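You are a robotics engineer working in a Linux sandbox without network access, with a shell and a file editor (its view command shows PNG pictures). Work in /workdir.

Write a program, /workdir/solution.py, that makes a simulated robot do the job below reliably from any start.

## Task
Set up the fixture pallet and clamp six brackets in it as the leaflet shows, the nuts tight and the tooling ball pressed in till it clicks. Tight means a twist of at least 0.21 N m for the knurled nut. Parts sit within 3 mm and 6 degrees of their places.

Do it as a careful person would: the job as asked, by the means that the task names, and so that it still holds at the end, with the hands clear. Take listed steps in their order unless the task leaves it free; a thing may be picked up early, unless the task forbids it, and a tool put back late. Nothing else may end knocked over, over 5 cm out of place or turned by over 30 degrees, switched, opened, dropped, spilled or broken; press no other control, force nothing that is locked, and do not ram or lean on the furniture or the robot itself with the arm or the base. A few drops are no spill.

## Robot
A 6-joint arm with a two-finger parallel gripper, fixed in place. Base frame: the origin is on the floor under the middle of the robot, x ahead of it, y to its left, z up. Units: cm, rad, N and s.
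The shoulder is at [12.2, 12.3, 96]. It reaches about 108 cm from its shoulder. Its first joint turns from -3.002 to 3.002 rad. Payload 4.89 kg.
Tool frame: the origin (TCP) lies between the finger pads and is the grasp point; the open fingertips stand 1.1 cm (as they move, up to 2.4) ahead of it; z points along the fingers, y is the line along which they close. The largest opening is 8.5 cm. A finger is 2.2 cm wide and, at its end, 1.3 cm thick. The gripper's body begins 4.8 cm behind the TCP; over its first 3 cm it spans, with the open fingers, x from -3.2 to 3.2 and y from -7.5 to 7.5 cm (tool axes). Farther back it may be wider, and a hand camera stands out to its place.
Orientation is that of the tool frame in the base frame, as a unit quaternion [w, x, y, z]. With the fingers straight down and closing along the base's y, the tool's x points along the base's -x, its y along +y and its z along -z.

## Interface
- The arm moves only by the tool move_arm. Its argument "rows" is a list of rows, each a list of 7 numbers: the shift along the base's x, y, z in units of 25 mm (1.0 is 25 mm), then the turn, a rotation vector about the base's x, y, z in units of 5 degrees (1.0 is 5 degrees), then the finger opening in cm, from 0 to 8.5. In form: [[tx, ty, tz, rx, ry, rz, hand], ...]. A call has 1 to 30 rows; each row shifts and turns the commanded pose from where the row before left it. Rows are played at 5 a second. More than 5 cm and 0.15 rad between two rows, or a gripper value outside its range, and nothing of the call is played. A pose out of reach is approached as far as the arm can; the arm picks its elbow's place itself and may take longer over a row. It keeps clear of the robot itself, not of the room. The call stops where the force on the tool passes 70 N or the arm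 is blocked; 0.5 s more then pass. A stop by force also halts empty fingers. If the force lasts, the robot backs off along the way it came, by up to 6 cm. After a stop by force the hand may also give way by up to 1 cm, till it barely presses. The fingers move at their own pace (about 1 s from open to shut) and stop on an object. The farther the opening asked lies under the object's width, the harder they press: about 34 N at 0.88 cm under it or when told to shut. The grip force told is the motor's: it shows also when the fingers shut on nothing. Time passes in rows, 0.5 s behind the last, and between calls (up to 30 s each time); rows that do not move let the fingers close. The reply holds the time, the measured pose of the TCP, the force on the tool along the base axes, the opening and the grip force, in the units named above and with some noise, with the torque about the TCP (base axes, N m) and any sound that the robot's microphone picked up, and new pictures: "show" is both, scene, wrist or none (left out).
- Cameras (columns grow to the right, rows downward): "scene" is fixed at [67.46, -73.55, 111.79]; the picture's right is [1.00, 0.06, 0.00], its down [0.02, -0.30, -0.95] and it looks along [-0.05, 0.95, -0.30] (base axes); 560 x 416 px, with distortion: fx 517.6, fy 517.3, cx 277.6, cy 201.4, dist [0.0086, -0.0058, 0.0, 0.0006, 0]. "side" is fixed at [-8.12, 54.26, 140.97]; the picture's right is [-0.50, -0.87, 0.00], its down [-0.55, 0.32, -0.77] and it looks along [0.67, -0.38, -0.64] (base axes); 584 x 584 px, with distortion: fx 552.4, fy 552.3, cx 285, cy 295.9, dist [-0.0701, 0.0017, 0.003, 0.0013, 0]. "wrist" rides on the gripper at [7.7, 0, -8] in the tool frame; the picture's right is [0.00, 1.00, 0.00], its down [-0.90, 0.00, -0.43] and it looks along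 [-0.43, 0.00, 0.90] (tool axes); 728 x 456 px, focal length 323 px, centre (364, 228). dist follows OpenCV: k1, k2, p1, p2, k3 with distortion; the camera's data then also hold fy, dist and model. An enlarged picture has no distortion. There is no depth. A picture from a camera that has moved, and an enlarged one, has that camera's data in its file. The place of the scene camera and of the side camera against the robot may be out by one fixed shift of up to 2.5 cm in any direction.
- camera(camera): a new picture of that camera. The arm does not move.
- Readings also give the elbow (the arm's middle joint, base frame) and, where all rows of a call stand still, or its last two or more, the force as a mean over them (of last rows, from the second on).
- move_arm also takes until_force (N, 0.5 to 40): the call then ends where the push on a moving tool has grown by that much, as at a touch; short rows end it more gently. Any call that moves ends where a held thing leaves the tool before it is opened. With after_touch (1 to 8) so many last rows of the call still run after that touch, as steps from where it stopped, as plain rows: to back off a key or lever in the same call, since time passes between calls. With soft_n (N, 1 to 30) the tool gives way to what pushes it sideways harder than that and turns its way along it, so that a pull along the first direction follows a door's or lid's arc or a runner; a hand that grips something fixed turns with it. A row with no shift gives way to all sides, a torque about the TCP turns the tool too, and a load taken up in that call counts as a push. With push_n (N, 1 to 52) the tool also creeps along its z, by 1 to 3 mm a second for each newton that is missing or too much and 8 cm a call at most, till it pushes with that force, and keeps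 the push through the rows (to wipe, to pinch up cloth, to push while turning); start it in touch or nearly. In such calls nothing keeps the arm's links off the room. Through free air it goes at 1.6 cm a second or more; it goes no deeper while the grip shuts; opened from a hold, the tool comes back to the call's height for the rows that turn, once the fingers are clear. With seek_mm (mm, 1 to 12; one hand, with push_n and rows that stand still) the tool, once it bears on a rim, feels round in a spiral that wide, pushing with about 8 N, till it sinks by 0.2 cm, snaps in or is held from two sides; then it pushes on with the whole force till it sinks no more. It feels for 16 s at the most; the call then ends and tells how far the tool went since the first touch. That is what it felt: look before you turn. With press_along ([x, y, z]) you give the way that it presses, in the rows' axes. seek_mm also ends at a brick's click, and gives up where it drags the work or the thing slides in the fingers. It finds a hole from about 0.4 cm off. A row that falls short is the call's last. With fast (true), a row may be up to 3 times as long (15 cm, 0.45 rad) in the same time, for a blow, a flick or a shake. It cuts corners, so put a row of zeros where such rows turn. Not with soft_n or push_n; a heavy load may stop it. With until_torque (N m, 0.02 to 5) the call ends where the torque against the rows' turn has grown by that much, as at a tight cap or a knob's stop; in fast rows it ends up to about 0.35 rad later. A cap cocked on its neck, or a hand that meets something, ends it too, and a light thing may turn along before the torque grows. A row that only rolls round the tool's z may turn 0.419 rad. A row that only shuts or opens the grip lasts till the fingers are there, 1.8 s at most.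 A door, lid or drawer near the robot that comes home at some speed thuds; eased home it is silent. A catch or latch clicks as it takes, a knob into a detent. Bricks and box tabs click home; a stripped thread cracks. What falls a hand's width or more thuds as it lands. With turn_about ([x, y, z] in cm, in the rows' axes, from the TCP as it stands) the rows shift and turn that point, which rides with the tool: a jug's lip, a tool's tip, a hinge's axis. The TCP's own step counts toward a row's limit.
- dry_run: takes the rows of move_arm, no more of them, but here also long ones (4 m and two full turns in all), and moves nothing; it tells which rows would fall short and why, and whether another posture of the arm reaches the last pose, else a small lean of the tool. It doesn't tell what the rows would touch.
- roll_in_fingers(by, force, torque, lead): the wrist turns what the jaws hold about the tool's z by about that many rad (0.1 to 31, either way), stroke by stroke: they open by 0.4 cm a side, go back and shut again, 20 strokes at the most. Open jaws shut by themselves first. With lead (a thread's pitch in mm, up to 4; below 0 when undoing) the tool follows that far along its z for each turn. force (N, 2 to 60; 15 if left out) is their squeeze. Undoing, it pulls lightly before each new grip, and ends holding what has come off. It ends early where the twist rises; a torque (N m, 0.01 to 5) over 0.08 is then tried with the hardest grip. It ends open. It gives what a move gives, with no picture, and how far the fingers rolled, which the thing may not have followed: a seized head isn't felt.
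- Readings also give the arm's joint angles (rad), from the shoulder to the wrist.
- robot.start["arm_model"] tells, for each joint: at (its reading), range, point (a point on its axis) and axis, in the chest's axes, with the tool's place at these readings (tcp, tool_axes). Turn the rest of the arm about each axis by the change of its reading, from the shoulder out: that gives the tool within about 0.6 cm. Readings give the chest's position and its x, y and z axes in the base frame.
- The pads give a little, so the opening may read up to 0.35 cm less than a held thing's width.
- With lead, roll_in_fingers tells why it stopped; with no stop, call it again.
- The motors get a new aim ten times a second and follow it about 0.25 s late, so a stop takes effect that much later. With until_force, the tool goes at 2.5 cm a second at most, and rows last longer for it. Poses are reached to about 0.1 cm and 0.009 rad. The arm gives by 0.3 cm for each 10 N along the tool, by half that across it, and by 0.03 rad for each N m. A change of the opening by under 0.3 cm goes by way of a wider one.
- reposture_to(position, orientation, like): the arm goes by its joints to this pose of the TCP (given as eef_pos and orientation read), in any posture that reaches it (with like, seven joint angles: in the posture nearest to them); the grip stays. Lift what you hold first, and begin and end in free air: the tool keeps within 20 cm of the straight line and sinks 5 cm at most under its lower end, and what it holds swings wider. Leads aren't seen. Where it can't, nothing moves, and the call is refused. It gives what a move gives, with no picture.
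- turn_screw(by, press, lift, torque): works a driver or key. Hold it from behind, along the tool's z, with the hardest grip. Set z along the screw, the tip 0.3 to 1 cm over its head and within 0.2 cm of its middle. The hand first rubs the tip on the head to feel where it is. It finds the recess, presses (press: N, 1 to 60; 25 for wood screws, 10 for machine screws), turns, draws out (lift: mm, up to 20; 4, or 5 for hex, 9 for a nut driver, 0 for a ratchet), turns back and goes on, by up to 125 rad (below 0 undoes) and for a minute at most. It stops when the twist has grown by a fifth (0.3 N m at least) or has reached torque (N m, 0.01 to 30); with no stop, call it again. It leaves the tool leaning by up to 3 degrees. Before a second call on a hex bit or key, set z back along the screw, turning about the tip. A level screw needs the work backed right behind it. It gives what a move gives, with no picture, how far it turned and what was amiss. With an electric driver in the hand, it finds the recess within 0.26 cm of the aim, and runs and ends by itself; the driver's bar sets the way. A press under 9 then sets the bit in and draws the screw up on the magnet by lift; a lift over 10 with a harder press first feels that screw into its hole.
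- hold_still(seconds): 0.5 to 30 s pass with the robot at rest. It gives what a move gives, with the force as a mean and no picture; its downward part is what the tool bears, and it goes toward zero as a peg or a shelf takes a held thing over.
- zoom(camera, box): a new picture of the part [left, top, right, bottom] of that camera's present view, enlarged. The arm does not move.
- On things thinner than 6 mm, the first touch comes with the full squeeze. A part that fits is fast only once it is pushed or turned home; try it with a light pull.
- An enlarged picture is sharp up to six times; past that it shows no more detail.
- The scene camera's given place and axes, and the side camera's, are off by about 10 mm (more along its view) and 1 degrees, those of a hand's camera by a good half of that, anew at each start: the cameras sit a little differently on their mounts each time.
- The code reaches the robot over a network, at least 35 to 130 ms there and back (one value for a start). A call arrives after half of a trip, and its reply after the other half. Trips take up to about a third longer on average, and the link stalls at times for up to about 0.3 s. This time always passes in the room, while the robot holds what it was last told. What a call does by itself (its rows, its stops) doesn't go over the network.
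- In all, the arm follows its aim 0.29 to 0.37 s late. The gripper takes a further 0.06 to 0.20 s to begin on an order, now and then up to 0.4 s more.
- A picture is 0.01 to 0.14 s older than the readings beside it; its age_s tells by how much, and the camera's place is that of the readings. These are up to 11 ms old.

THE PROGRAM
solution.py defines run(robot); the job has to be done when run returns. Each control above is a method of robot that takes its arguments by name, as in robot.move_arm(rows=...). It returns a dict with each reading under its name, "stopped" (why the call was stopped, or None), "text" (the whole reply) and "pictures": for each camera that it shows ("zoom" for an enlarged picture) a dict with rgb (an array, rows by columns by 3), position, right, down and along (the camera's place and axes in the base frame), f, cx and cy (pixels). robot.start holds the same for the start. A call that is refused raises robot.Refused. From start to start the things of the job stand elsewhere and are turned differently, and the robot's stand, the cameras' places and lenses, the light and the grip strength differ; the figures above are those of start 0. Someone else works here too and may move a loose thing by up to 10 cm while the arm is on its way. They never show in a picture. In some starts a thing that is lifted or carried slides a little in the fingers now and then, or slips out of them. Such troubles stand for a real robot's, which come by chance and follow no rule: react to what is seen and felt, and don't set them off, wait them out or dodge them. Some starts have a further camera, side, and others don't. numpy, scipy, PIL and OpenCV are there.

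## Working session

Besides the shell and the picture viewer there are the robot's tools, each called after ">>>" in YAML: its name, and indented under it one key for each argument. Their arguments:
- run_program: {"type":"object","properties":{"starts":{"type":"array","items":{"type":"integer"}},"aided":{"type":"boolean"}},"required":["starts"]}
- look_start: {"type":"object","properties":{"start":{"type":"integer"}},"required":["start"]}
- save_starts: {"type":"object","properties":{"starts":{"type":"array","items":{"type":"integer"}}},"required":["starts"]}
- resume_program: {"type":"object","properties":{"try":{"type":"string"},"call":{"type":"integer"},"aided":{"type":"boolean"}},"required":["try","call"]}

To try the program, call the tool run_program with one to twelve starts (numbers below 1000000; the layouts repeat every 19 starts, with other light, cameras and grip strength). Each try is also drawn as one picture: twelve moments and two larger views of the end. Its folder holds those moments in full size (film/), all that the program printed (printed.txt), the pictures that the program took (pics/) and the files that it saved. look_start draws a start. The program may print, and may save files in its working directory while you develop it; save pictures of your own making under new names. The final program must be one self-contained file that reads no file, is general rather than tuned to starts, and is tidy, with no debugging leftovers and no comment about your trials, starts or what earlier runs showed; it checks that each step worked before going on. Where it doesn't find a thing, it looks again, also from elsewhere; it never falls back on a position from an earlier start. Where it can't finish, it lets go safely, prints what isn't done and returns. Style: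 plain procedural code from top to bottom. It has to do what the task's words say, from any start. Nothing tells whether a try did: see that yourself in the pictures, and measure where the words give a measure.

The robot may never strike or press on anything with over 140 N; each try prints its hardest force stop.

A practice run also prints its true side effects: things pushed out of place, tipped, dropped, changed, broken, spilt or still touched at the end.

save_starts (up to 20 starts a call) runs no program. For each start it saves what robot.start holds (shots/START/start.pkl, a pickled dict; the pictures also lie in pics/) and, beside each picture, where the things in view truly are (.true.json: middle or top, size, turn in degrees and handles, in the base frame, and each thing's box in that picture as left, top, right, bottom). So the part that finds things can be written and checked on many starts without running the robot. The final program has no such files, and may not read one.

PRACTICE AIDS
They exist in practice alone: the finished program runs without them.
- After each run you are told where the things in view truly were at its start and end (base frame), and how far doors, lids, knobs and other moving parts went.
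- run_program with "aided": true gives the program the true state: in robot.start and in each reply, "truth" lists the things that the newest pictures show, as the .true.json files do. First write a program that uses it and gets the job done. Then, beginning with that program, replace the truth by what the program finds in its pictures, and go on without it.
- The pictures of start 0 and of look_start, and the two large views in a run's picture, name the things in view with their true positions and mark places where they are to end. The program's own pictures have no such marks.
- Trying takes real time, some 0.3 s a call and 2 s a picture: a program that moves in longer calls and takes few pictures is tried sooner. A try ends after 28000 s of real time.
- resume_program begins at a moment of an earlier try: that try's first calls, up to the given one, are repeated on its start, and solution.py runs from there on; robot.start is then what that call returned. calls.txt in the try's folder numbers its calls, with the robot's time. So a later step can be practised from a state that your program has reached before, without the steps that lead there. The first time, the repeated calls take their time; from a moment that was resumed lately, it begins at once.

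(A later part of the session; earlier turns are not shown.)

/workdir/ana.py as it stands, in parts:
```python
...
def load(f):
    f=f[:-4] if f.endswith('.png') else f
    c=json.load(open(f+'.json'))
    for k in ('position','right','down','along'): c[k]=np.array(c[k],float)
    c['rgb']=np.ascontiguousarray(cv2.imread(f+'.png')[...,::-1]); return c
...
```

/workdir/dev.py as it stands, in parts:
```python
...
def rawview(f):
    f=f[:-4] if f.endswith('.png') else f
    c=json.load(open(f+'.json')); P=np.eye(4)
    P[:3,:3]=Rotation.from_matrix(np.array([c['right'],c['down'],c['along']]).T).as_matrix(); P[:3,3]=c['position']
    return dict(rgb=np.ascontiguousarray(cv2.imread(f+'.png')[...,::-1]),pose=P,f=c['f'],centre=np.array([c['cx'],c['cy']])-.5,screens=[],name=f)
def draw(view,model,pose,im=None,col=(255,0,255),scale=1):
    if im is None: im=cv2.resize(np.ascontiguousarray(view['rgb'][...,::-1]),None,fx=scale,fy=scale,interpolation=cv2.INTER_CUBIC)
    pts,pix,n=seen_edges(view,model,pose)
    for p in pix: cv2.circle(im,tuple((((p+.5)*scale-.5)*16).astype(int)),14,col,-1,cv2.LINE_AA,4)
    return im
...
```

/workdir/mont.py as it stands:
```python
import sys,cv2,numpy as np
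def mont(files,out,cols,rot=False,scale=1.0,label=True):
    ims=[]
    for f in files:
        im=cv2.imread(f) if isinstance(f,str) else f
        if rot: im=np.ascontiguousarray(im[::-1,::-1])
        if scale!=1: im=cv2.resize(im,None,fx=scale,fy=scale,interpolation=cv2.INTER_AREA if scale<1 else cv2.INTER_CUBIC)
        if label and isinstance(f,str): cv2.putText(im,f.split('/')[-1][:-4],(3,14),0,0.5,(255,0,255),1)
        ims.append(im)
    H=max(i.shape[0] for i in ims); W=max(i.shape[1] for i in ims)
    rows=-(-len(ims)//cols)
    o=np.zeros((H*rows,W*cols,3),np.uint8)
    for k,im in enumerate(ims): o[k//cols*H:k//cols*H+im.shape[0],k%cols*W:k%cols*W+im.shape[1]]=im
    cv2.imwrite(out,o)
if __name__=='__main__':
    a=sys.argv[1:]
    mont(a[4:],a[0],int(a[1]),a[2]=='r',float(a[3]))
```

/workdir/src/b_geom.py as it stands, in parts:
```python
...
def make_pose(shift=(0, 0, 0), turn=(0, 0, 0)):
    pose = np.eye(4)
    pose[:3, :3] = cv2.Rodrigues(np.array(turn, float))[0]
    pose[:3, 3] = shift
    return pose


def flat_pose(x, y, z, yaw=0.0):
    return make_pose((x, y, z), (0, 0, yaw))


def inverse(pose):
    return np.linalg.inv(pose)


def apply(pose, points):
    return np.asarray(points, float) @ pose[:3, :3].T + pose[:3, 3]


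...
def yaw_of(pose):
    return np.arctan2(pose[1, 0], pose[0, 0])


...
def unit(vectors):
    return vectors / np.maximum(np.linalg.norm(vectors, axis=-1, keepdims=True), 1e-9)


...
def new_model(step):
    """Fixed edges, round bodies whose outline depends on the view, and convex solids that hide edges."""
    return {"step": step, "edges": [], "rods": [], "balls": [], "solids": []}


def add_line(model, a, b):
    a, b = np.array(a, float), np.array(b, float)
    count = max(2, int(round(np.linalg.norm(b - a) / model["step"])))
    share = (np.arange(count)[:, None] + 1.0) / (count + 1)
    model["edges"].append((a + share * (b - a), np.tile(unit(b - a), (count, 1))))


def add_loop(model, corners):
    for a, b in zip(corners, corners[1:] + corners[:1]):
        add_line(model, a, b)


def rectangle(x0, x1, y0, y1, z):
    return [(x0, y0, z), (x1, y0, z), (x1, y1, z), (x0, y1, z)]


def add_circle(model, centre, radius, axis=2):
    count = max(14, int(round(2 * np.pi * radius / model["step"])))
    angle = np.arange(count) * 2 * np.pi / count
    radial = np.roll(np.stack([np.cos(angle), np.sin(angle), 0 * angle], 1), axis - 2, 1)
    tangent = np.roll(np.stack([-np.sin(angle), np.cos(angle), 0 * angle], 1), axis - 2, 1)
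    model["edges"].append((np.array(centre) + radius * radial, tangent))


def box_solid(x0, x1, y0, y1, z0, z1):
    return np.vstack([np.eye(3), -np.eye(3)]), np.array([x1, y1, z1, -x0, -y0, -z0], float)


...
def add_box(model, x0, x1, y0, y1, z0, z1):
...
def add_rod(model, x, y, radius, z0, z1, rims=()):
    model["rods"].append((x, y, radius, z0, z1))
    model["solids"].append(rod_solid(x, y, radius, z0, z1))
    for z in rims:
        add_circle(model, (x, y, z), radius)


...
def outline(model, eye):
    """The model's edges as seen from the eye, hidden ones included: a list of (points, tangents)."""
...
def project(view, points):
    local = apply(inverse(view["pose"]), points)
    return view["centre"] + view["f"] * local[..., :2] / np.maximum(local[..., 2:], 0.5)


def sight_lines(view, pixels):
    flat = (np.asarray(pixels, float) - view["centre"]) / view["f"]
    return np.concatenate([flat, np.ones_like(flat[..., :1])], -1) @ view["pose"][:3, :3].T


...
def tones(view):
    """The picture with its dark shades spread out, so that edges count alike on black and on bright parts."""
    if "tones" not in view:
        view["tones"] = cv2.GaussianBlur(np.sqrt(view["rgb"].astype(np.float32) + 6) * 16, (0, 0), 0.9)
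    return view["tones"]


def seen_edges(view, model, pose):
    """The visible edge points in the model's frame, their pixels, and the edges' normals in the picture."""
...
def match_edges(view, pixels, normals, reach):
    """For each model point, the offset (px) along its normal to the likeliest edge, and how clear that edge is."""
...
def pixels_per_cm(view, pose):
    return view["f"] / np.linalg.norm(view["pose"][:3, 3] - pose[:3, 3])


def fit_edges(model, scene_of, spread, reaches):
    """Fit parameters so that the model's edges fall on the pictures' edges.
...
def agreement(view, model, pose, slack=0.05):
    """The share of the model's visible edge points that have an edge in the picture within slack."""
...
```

```bash
cd /workdir; cat >> dev.py <<'EOF'
def bundle(build,dims,scene_of,spread,reaches,dimspread=None,verbose=True,x0=None):
    """like fit_edges, with the model's dimensions free. dims: dict"""
    names=list(dims); d0=np.array([dims[k] for k in names],float); nd=len(names)
    sp=np.r_[[ (dimspread or {}).get(k,0.3) for k in names],spread]; x=np.zeros(len(sp))
    if x0 is not None: x[nd:]=x0
    B=lambda x: build(**dict(zip(names,d0+x[:nd])))
    def allp(m,view,pose):
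        eye=apply(inverse(pose),view['pose'][:3,3]); e=outline(m,eye); return np.vstack([a[0] for a in e])
    for reach in reaches:
        m=B(x); M=[]
        for view,pose in scene_of(x[nd:]):
            pts,pix,n=seen_edges(view,m,pose); A=allp(m,view,pose)
            from scipy.spatial import cKDTree
            idx=cKDTree(A).query(pts)[1]
            rp=max(2,reach*pixels_per_cm(view,pose)); off,cl=match_edges(view,pix,n,rp)
            M.append((idx,pix+off[:,None]*n,n,cl,np.full(len(pts),rp),pts,len(A)))
        def res(x,m=None):
            return np.concatenate([np.sum((project(view,apply(pose,k[5] if m is None else allp(m,view,pose)[k[0]]))-k[1])*k[2],1) for (view,pose),k in zip(scene_of(x[nd:]),M)])
        r=res(x); J=[]
        for j,e in enumerate(np.eye(len(x))):
            J.append((res(x+1e-6*e,B(x+1e-6*e) if j<nd else None)-r)/1e-6)
        J=np.stack(J,1); cl=np.concatenate([k[3] for k in M]); sc=.3*np.concatenate([k[4] for k in M]); ch=np.zeros(len(x))
        for wd in (2.5,1.5,1,1):
            w=cl/(1+((r+J@ch)/(wd*sc))**2)**2/(3*sc)**2
            H=J.T@(J*w[:,None])+np.diag(sp**-2.); ch=-np.linalg.solve(H,J.T@(w*r)+x/sp**2)
        x=x+ch
    sd=np.sqrt(np.diag(np.linalg.inv(H)))
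    if verbose: print({k:'%.3f+-%.3f'%(v,s) for k,v,s in zip(names,d0+x[:nd],sd)},'median miss px %.2f'%np.median(np.abs(r[cl>.5])))
    return B(x),x[nd:]
EOF
cat > t1.py <<'EOF'
from dev import *
import mont,re,pickle
def pallet_model(L,Y0,Y1,pitch,H,rs,py,bx,by,bh,sx,sy0,sy1,rt):
    m=new_model(0.3)
    add_loop(m,rectangle(-L,L,Y0,Y1,0)); m['solids'].append(box_solid(-L,L,Y0,Y1,-2.2,0))
    for x in (-pitch,0,pitch):
        add_rod(m,x,0,rs,0,H-.1,[0]); add_circle(m,(x,0,H),rt)
        for y in (-py,py): add_rod(m,x,y,0.295,0,0.5,[0])
    add_rod(m,bx,by,1.0,0,bh,[0,bh]); add_circle(m,(bx,by,bh),0.5)
    for x in (-sx,sx):
        for y in (sy0,sy1): add_circle(m,(x,y,0.02),0.44)
    return m
dims=dict(L=16.7,Y0=-5.33,Y1=7.78,pitch=9.78,H=6.66,rs=.39,py=2.85,bx=4.9,by=6.1,bh=1.67,sx=15.88,sy0=-4.47,sy1=6.93,rt=.3)
V=[rawview(f) for f in sorted(glob.glob('runs/005_start0/pics/*zoom.png'))]
for w in V: tones(w)
off=[np.array(re.findall(r'\[([^\]]*)\]',l)[2].split(),float) for l in open('runs/005_start0/printed.txt').readlines()[:14]]
NOM=np.array([[0,1,0],[-.9026,0,-.4305],[-.4305,0,.9026]]).T
P0=flat_pose(54.53,10.12,76.2,-np.pi/4)
C0=make_pose([-0.386,-0.395,0.331],[0.011,-0.013,0])
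for mode in ('given','tcp'):
  for free in (0,1):
    def scene(v):
        P=P0@flat_pose(*v[:4]); C=C0@make_pose(v[4:7],v[7:10]); out=[]
        for k,w in enumerate(V):
            G=w['pose'].copy()
            if mode=='tcp': G[:3,3]+=G[:3,:3]@NOM.T@(np.array([7.7,0,-8])-off[k])
            if free: G=G@C; G[:3,3]+=v[11+3*k:14+3*k]
            else: G=G@C
            out.append((dict(w,pose=G,f=w['f']*(1+v[10])),P))
        return out
    m,v=bundle(pallet_model,dims,scene,[1,1,1,.1,1,1,1,.03,.03,.03,.03]+[.1]*42*free,[.6,.4,.3,.2,.15,.1,.06,.06])
    print(mode,free,v[:11],[round(agreement(w,m,P),2) for w,P in scene(v)])
    if free:
        for k,w in enumerate(V): print(v[11+3*k:14+3*k],w['pose'][:3,:3]@NOM.T@(np.array([7.7,0,-8])-off[k]))
EOF
time python3 t1.py
```

```text
{'L': '16.386+-0.012', 'Y0': '-5.227+-0.007', 'Y1': '7.624+-0.007', 'pitch': '9.596+-0.007', 'H': '6.310+-0.013', 'rs': '0.374+-0.003', 'py': '2.800+-0.005', 'bx': '4.798+-0.007', 'by': '5.997+-0.008', 'bh': '1.575+-0.013', 'sx': '15.585+-0.013', 'sy0': '-4.404+-0.012', 'sy1': '6.787+-0.012', 'rt': '0.275+-0.006'} median miss px 0.27
given 0 [-0.013  0.041  0.029  0.     0.029 -0.04   0.707 -0.001 -0.     0.003  0.001] [0.91, 0.77, 0.8, 0.95, 0.97, 0.95, 0.83, 0.97, 0.88, 0.95, 0.95, 0.98, 0.93, 0.91]
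{'L': '16.486+-0.045', 'Y0': '-5.293+-0.016', 'Y1': '7.657+-0.021', 'pitch': '9.638+-0.026', 'H': '6.366+-0.021', 'rs': '0.374+-0.003', 'py': '2.813+-0.009', 'bx': '4.822+-0.014', 'by': '6.021+-0.017', 'bh': '1.601+-0.013', 'sx': '15.670+-0.043', 'sy0': '-4.432+-0.017', 'sy1': '6.818+-0.021', 'rt': '0.277+-0.005'} median miss px 0.19
given 1 [-0.02   0.031 -0.    -0.     0.019 -0.002  0.7    0.    -0.     0.004 -0.003] [0.91, 0.96, 0.93, 0.95, 0.99, 0.95, 0.9, 0.98, 0.94, 0.98, 0.95, 0.98, 0.92, 0.96]
[-0.035  0.012  0.015] [ 0.088 -0.042 -0.018]
[-0.005  0.032 -0.034] [ 0.118 -0.015 -0.011]
[ 0.031  0.02  -0.012] [ 0.105 -0.025  0.013]
[-0.014 -0.008  0.008] [ 0.092 -0.066  0.017]
[-0.062  0.032  0.032] [ 0.101 -0.022 -0.032]
[0.024 0.006 0.016] [ 0.135 -0.04  -0.035]
[-0.009  0.01  -0.046] [ 0.121 -0.032 -0.017]
[-0.023 -0.014  0.035] [ 0.089 -0.028 -0.011]
[ 0.008  0.    -0.005] [ 0.126 -0.015 -0.001]
[0.016 0.005 0.043] [ 0.112 -0.045  0.022]
[ 0.011 -0.028  0.006] [ 0.102 -0.031 -0.006]
[ 0.008 -0.03  -0.023] [ 0.103 -0.068 -0.006]
[ 0.004 -0.016 -0.026] [ 0.131 -0.051 -0.028]
[ 0.046 -0.022 -0.009] [ 0.145 -0.04  -0.008]
{'L': '16.432+-0.013', 'Y0': '-5.275+-0.007', 'Y1': '7.636+-0.007', 'pitch': '9.615+-0.007', 'H': '6.338+-0.013', 'rs': '0.373+-0.003', 'py': '2.804+-0.006', 'bx': '4.810+-0.007', 'by': '6.006+-0.008', 'bh': '1.590+-0.013', 'sx': '15.623+-0.013', 'sy0': '-4.416+-0.012', 'sy1': '6.801+-0.012', 'rt': '0.274+-0.005'} median miss px 0.27
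tcp 0 [ 0.094  0.102  0.02   0.     0.019  0.001  0.757 -0.    -0.     0.003 -0.003] [0.89, 0.91, 0.78, 0.94, 0.98, 0.96, 0.89, 0.97, 0.93, 0.98, 0.94, 0.97, 0.91, 0.96]
{'L': '16.491+-0.045', 'Y0': '-5.294+-0.016', 'Y1': '7.659+-0.021', 'pitch': '9.641+-0.026', 'H': '6.368+-0.021', 'rs': '0.374+-0.003', 'py': '2.813+-0.009', 'bx': '4.823+-0.014', 'by': '6.022+-0.017', 'bh': '1.602+-0.013', 'sx': '15.675+-0.043', 'sy0': '-4.433+-0.017', 'sy1': '6.820+-0.021', 'rt': '0.276+-0.005'} median miss px 0.19
tcp 1 [ 0.089  0.087 -0.004 -0.001  0.012  0.006  0.701  0.    -0.     0.004 -0.004] [0.91, 0.96, 0.93, 0.95, 0.99, 0.94, 0.9, 0.98, 0.94, 0.98, 0.95, 0.98, 0.93, 0.96]
[-0.017  0.016  0.027] [ 0.088 -0.042 -0.018]
[-0.015  0.011 -0.032] [ 0.118 -0.015 -0.011]
[ 0.034  0.009 -0.034] [ 0.105 -0.025  0.013]
[ 0.005  0.012 -0.015] [ 0.092 -0.066  0.017]
[-0.046  0.008  0.052] [ 0.101 -0.022 -0.032]
[0.004 0.001 0.037] [ 0.135 -0.04  -0.035]
[-0.019  0.013 -0.039] [ 0.121 -0.032 -0.017]
[ 0.003 -0.011  0.038] [ 0.089 -0.028 -0.011]
[-0.001 -0.011 -0.013] [ 0.126 -0.015 -0.001]
[0.011 0.012 0.019] [ 0.112 -0.045  0.022]
[ 0.018 -0.036  0.007] [ 0.102 -0.031 -0.006]
[ 0.015 -0.    -0.026] [ 0.103 -0.068 -0.006]
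[-0.011 -0.011 -0.009] [ 0.131 -0.051 -0.028]
[ 0.019 -0.013 -0.012] [ 0.145 -0.04  -0.008]
real	0m25.100s
user	0m28.705s
sys	0m0.308s
```

```bash
cd /workdir
cat > t2.py <<'EOF'
from dev import *
import mont
C=make_pose([-0.386,-0.395,0.331],[0.011,-0.013,0])@make_pose([0.025,-0.03,0.707],[-0.001,0,0.003])
def W(n):
    w=rawview('runs/004_start0/pics/%03d_zoom'%n); w['pose']=w['pose']@C; tones(w); return w
def nest(X,Y,T,rb,H,rh,px0,px1,py,D,ch,rp):
    m=new_model(0.15); add_box(m,-X,X,-Y,Y,0,T); m['solids']=[box_solid(-X,X,-Y,Y,0,T)]
    add_rod(m,0,0,rb,T,H-.05,[T,H-.05]); add_circle(m,(0,0,H),rh)
    for s in (-1,1):
        add_circle(m,(0,s*2.8,T),rp); add_loop(m,rectangle(s*px0,s*px1,-py,py,T))
    return m
def bracket(X,Y,T,w,px,py0,py1,pz,H,wz,by,bz,br,sy,sz,sr,wy):
    m=new_model(0.12); add_box(m,-X,X,-Y,Y,0,T)
    add_box(m,-px,px,py0,py1,pz,H); add_box(m,-px,px,-py1,-py0,pz,H)
    m['solids'].append(box_solid(-w,w,-2.8,2.8,T,wz))
    for s in (-1,1):
        add_line(m,(s*w,-wy,wz),(s*w,wy,wz)); add_line(m,(s*w,-2.8,T),(s*w,2.8,T))
        add_circle(m,(s*w,by,bz),br,0); add_circle(m,(s*w,sy,sz),sr,0)
    return m
def strap(X,Y,H,x1,h1,rh):
    m=new_model(0.12); add_loop(m,rectangle(-X,X,-Y,Y,0)); add_loop(m,rectangle(-x1,x1,-Y,Y,H))
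    for s in (-1,1):
        add_line(m,(s*X,-Y,h1),(s*X,Y,h1))
        for t in (-1,1): add_line(m,(s*X,t*Y,h1),(s*x1,t*Y,H)); add_line(m,(s*X,t*Y,0),(s*X,t*Y,h1))
    add_circle(m,(0,0,H),rh)
    n,o=box_solid(-X,X,-Y,Y,0,H); k=unit(np.array([[H-h1,0,X-x1],[h1-H,0,X-x1]]))
    m['solids'].append((np.vstack([n,k]),np.r_[o,[k[0]@(x1,0,H)]*2])); return m
def washer(r,H,rh):
    m=new_model(0.1); add_rod(m,0,0,r,0,H-.03,[0,H-.03]); add_circle(m,(0,0,H),rh); return m
def nut(r,z0,H,rh,rc):
    m=new_model(0.1); add_rod(m,0,0,r,z0,H,[z0,H]); add_circle(m,(0,0,H),rh); add_rod(m,0,0,rc,0,z0,[0]); return m
def ball(rs,z0,rc,z1,rn,zb,rb):
    m=new_model(0.08); add_rod(m,0,0,rs,0,z0,[0]); add_rod(m,0,0,rc,z0,z1,[z0,z1]); add_rod(m,0,0,rn,z1,zb-.5); m['balls'].append((np.array([0,0,zb]),rb)); return m
jobs=[(nest,dict(X=4.2,Y=3.9,T=1.0,rb=.9,H=3.4,rh=.45,px0=1.03,px1=3.8,py=3.48,D=.5,ch=.1,rp=.32),[2,5],(66.2,21,74,-26)),
(bracket,dict(X=1.2,Y=3.3,T=.6,w=.4,px=.7,py0=1.85,py1=2.95,pz=3.2,H=3.6,wz=2.9,by=1.7,bz=1.8,br=.8,sy=-1.2,sz=1.8,sr=.3,wy=1.6),[7,10,12],(29.7,47.9,74,128)),
(strap,dict(X=3.8,Y=1.4,H=1.2,x1=2.6,h1=.75,rh=.52),[20,22],(68.6,-12.5,74,57)),
(washer,dict(r=1.2,H=.6,rh=.45),[30,32],(79.6,-3.9,75.7,0)),
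(nut,dict(r=1.46,z0=.4,H=1.8,rh=.42,rc=1.0),[25,27],(59.4,-7.9,74,0)),
(ball,dict(rs=.39,z0=1.2,rc=.8,z1=2.6,rn=.3,zb=3.8,rb=.63),[35,37],(91.2,0.1,74,0))]
ims=[]
for b,d,ns,(x,y,z,a) in jobs:
    V=[W(n) for n in ns]; best=None
    for flip in ((0,180) if b is bracket else (0,)):
      for dx,dy in ([(0,0)] if b is not ball else [(i*.3,j*.3) for i in range(-2,3) for j in range(-2,3)]):
        P0=flat_pose(x+dx,y+dy,z,np.radians(a+flip))
        sc=lambda v,P0=P0:[(w,P0@flat_pose(*v)) for w in V]
        v=fit_edges(b(**d),sc,[.3,.3,.02,.05],[.4,.3,.2,.15,.1]); g=np.mean([agreement(w,b(**d),P,.08) for w,P in sc(v)])
        if best is None or g>best[0]: best=(g,sc,v)
    g,sc,v=best
    m,v=bundle(b,d,sc,[.3,.3,.02,.05],[.25,.2,.15,.1,.07,.05,.05],x0=v); P=sc(v)[0][1]
    print(b.__name__,P[:3,3],np.degrees(yaw_of(P)),[round(agreement(w,m,P),2) for w in V])
    ims+=[draw(w,m,P) for w in V]
mont.mont([ims[i] for i in (1,3,4,6,8,10,12,0)],'tmp/a.png',2,True,.8)
EOF
time python3 t2.py
```

```text
{'X': '4.178+-0.004', 'Y': '3.865+-0.005', 'T': '1.203+-0.013', 'rb': '0.896+-0.006', 'H': '3.392+-0.016', 'rh': '0.451+-0.011', 'px0': '1.037+-0.005', 'px1': '3.762+-0.005', 'py': '3.459+-0.005', 'D': '0.500+-0.300', 'ch': '0.100+-0.300', 'rp': '0.321+-0.010'} median miss px 0.30
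nest [66.036 21.044 74.015] -25.948385449583974 [0.92, 0.98]
{'X': '1.196+-0.004', 'Y': '3.272+-0.009', 'T': '0.715+-0.012', 'w': '0.401+-0.004', 'px': '0.675+-0.006', 'py0': '1.901+-0.006', 'py1': '2.891+-0.007', 'pz': '3.285+-0.016', 'H': '3.634+-0.014', 'wz': '3.020+-0.012', 'by': '1.701+-0.014', 'bz': '1.927+-0.020', 'br': '0.797+-0.012', 'sy': '-1.204+-0.017', 'sz': '1.829+-0.022', 'sr': '0.297+-0.012', 'wy': '1.600+-0.300'} median miss px 0.61
bracket [29.52  47.948 73.974] 128.25434386314961 [0.93, 0.98, 0.92]
{'X': '3.783+-0.009', 'Y': '1.362+-0.004', 'H': '1.199+-0.010', 'x1': '2.590+-0.007', 'h1': '0.815+-0.026', 'rh': '0.505+-0.011'} median miss px 0.62
strap [ 68.537 -12.468  74.033] 57.10960676475496 [0.98, 0.99]
{'r': '1.200+-0.004', 'H': '0.622+-0.019', 'rh': '0.444+-0.007'} median miss px 0.32
washer [79.439 -3.83  75.703] -1.525552925785765e-08 [0.99, 0.85]
{'r': '1.490+-0.006', 'z0': '0.619+-0.025', 'H': '1.801+-0.022', 'rh': '0.426+-0.007', 'rc': '0.904+-0.026'} median miss px 0.83
nut [59.306 -7.864 74.001] 2.6664232252058818e-08 [0.79, 0.99]Traceback (most recent call last):
  File "/workdir/t2.py", line 50, in <module>
    m,v=bundle(b,d,sc,[.3,.3,.02,.05],[.25,.2,.15,.1,.07,.05,.05],x0=v); P=sc(v)[0][1]
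        ~~~~~~^^^^^^^^^^^^^^^^^^^^^^^^^^^^^^^^^^^^^^^^^^^^^^^^^^^^^^^^^
  File "/workdir/dev.py", line 52, in bundle
    J.append((res(x+1e-6*e,B(x+1e-6*e) if j<nd else None)-r)/1e-6)
              ~~~^^^^^^^^^^^^^^^^^^^^^^^^^^^^^^^^^^^^^^^^
  File "/workdir/dev.py", line 49, in res
    return np.concatenate([np.sum((project(view,apply(pose,k[5] if m is None else allp(m,view,pose)[k[0]]))-k[1])*k[2],1) for (view,pose),k in zip(scene_of(x[nd:]),M)])
                                                                                  ~~~~~~~~~~~~~~~~~^^^^^^
IndexError: index 279 is out of bounds for axis 0 with size 279

real	0m7.311s
user	0m7.147s
sys	0m0.232s
```

View /workdir/tmp/a.png

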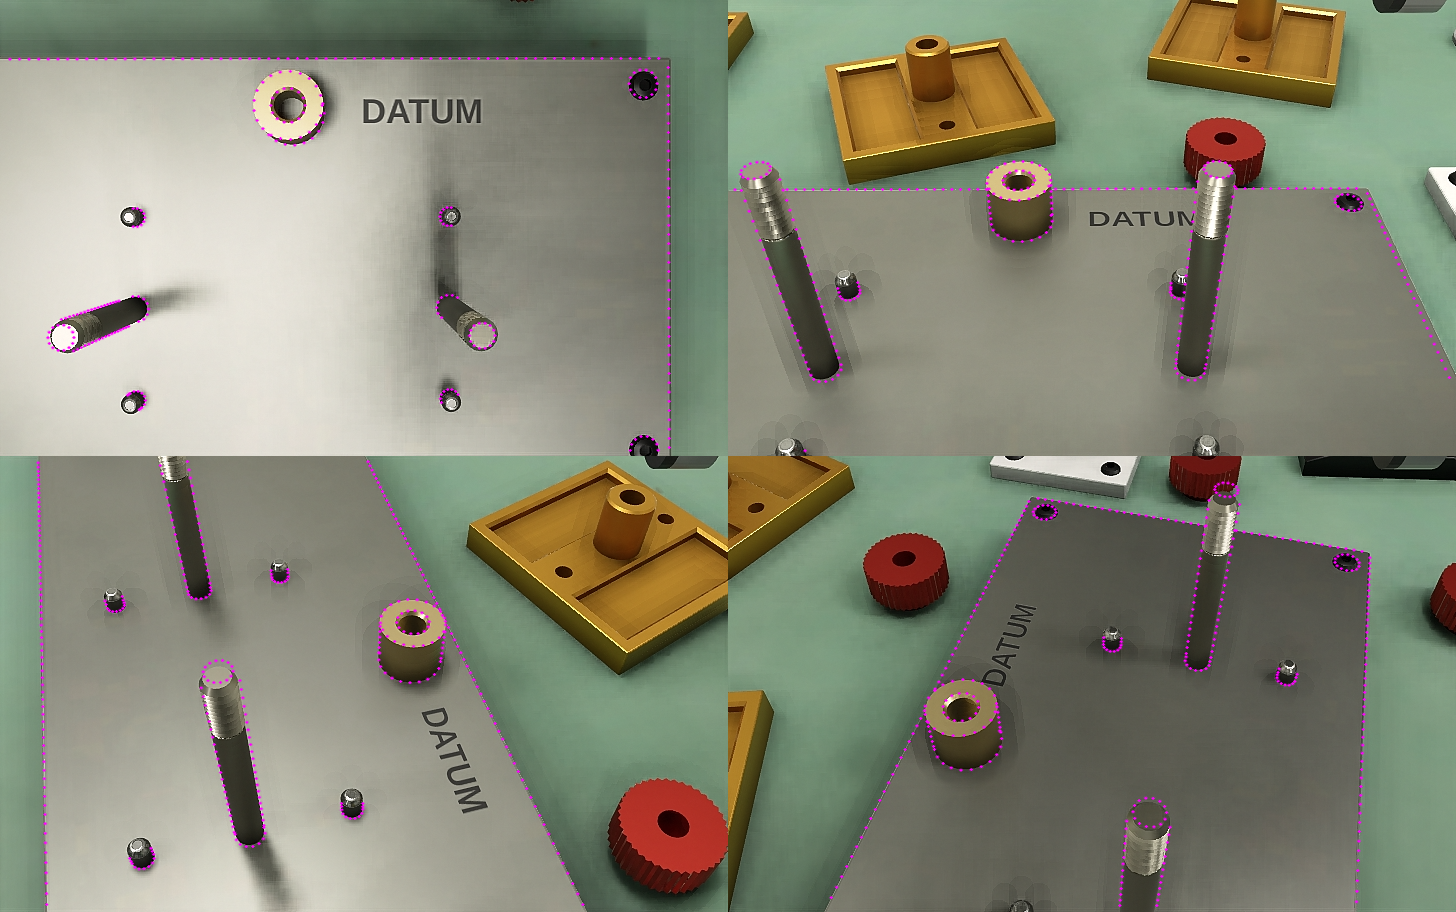

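```bash
cd /workdir; sed -i 's/z0=1.2,rc=.8,z1=2.6,rn=.3,zb=3.8,rb=.63/z0=1.21,rc=.8,z1=2.63,rn=.3,zb=3.82,rb=.63/' t2.py; python3 t2.py | tail -2
```

```text
{'rs': '0.405+-0.012', 'z0': '1.089+-0.023', 'rc': '0.806+-0.007', 'z1': '2.645+-0.031', 'rn': '0.302+-0.017', 'zb': '3.725+-0.034', 'rb': '0.548+-0.013'} median miss px 0.34
ball [91.485 -0.77  74.   ] -0.012680571002056048 [0.48, 0.68]
```

View /workdir/tmp/a.png

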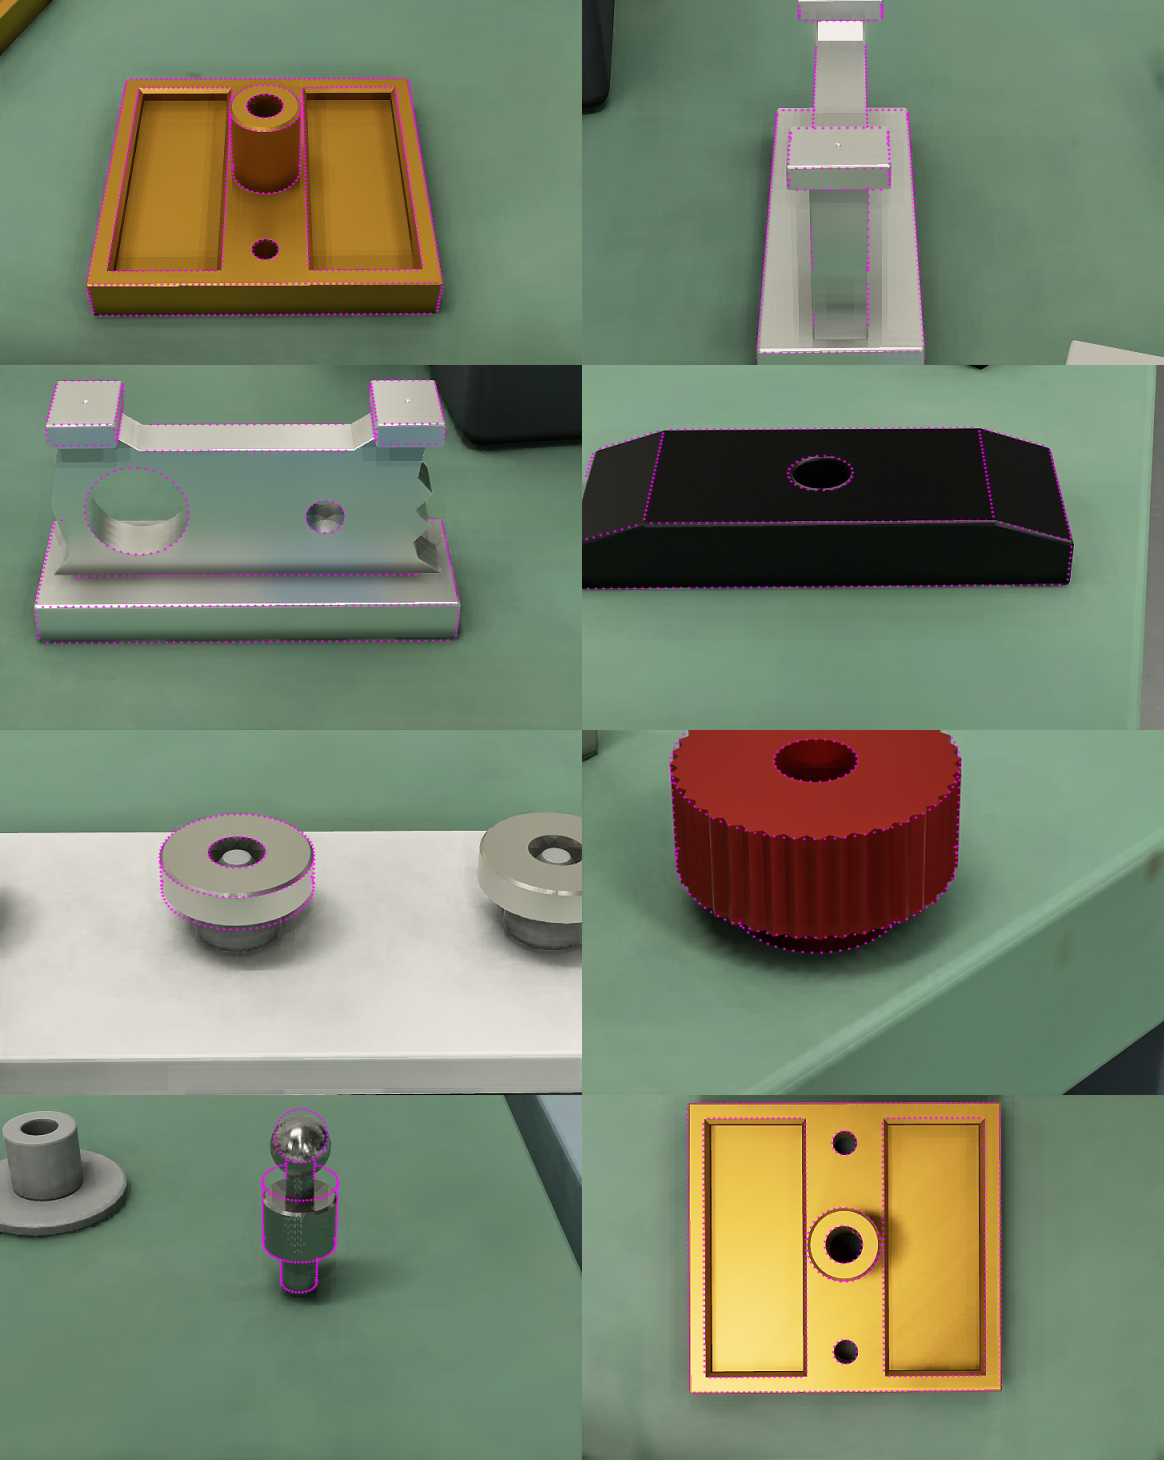

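```bash
cd /workdir; cat > t3.py <<'EOF'
exec(open('t2.py').read().split('jobs=')[0])
def tri(obs):
    A=np.zeros((3,3));b=np.zeros(3)
    for c,u,v in obs:
        d=unit(sight_lines(c,(727-u,455-v)));M=np.eye(3)-np.outer(d,d);A+=M;b+=M@c['pose'][:3,3]
    return np.linalg.solve(A,b)
V=[W(35),W(37)]
p=tri([(V[0],414,97),(V[1],375,64)]); print(p)
P0=flat_pose(p[0],p[1],74)
sc=lambda v:[(w,P0@flat_pose(*v)) for w in V]
m,v=bundle(ball,dict(rs=.39,z0=1.21,rc=.8,z1=2.55,rn=.3,zb=p[2]-74,rb=.6),sc,[.3,.3,.002,.05],[.2,.15,.1,.07,.05,.05]); P=sc(v)[0][1]; print(P[:3,3],[agreement(w,m,P) for w in V])
ims=[draw(w,m,P)[100:456,200:560] for w in V]
# fingers
NOM=np.eye(4); a=np.radians(25.5); NOM[:3,:3]=np.array([[0,1,0],[-np.cos(a),0,-np.sin(a)],[-np.sin(a),0,np.cos(a)]]).T; NOM[:3,3]=(7.7,0,-8)
for f,g in zip(sorted(glob.glob('runs/005_start0/pics/*wrist.png'))[1:],[6.05,4.05,3.06,2.04,1.05,0,8.47]):
    w=rawview(f); w['pose']=NOM@C
    def fing(w_,t,tip):
        m=new_model(0.15)
        for s in (-1,1):
            add_line(m,(-w_,s*g/2,tip),(w_,s*g/2,tip)); add_line(m,(w_,s*g/2,tip),(w_,s*g/2,tip-3));  add_line(m,(w_,s*g/2,tip),(w_,s*(g/2+t),tip))
        return m
    tip=1.1+1.3*(1-(g/8.5)**2)
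    if g in (8.47,3.06): ims.append(draw(w,fing(1.1,1.3,tip),np.eye(4),scale=2)[550:912,330:1130])
mont.mont(ims,'tmp/a.png',2,False,1)
EOF
python3 t3.py
```

```text
[91.212 -1.032 77.675]
{'rs': '0.394+-0.010', 'z0': '1.329+-0.014', 'rc': '0.791+-0.005', 'z1': '2.567+-0.015', 'rn': '0.295+-0.012', 'zb': '3.675+-0.015', 'rb': '0.624+-0.005'} median miss px 0.22
[91.216 -1.02  74.   ] [0.6950820088386536, 0.8928244113922119]
```

View /workdir/tmp/a.png

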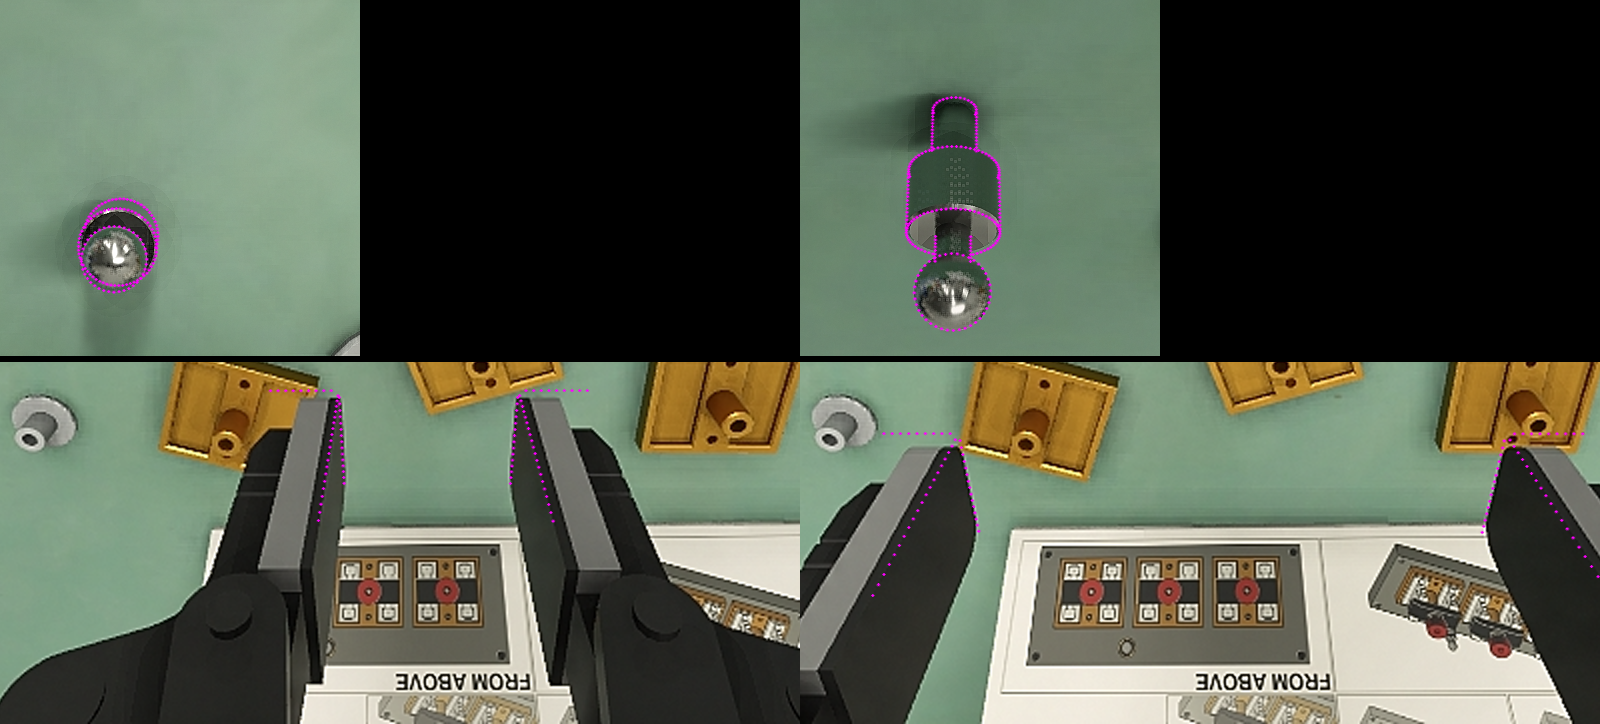

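```bash
cd /workdir
python3 -c "
import json,numpy as np
for i in range(19):
    T=json.load(open(f'shots/{i}/pics/000_scene.true.json'))['things']
    d=sorted([(round(np.hypot(t['centre'][0]-6,t['centre'][1]),1),t['name'].split()[0]) for t in T])
    print(i,[(float(a),b) for a,b in d[:1]+d[-3:]])
"; python3 mont.py tmp/a.png 3 n 0.9 $(for i in 10 11 12 13 14 15 16 17 18; do echo shots/$i/pics/000_scene.png; done)
```

```text
0 [(38.9, 'pallet'), (75.7, 'twin'), (77.5, 'thick'), (81.7, 'strap')]
1 [(50.0, 'pallet'), (80.7, 'thick'), (83.7, 'twin'), (89.1, 'knurled')]
2 [(53.0, 'pallet'), (85.3, 'pallet'), (91.6, 'knurled'), (97.4, 'twin')]
3 [(47.6, 'pallet'), (81.3, 'knurled'), (81.3, 'thick'), (105.9, 'twin')]
4 [(54.3, 'pallet'), (85.1, 'twin'), (86.9, 'pallet'), (88.0, 'pallet')]
5 [(56.8, 'strap'), (80.8, 'twin'), (83.7, 'knurled'), (85.7, 'pallet')]
6 [(53.7, 'pallet'), (80.9, 'twin'), (81.0, 'pallet'), (84.5, 'knurled')]
7 [(53.8, 'pallet'), (76.5, 'pallet'), (78.2, 'twin'), (90.1, 'knurled')]
8 [(38.5, 'pallet'), (72.8, 'pallet'), (72.9, 'strap'), (75.5, 'strap')]
9 [(48.8, 'pallet'), (84.9, 'pallet'), (89.8, 'strap'), (95.6, 'knurled')]
10 [(42.7, 'pallet'), (77.4, 'thick'), (80.7, 'thick'), (82.2, 'strap')]
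11 [(41.9, 'pallet'), (73.6, 'thick'), (79.5, 'twin'), (89.8, 'knurled')]
12 [(49.7, 'strap'), (72.8, 'pallet'), (73.9, 'pallet'), (77.3, 'pallet')]
13 [(43.6, 'pallet'), (81.7, 'twin'), (84.2, 'thick'), (90.6, 'strap')]
14 [(34.7, 'pallet'), (70.7, 'twin'), (71.5, 'thick'), (75.5, 'strap')]
15 [(52.7, 'pallet'), (88.1, 'strap'), (91.3, 'pallet'), (106.0, 'knurled')]
16 [(38.6, 'pallet'), (73.0, 'twin'), (73.6, 'thick'), (86.0, 'knurled')]
17 [(49.1, 'pallet'), (78.5, 'twin'), (78.7, 'strap'), (89.2, 'pallet')]
18 [(34.9, 'pallet'), (70.7, 'pallet'), (73.7, 'thick'), (78.5, 'strap')]
```

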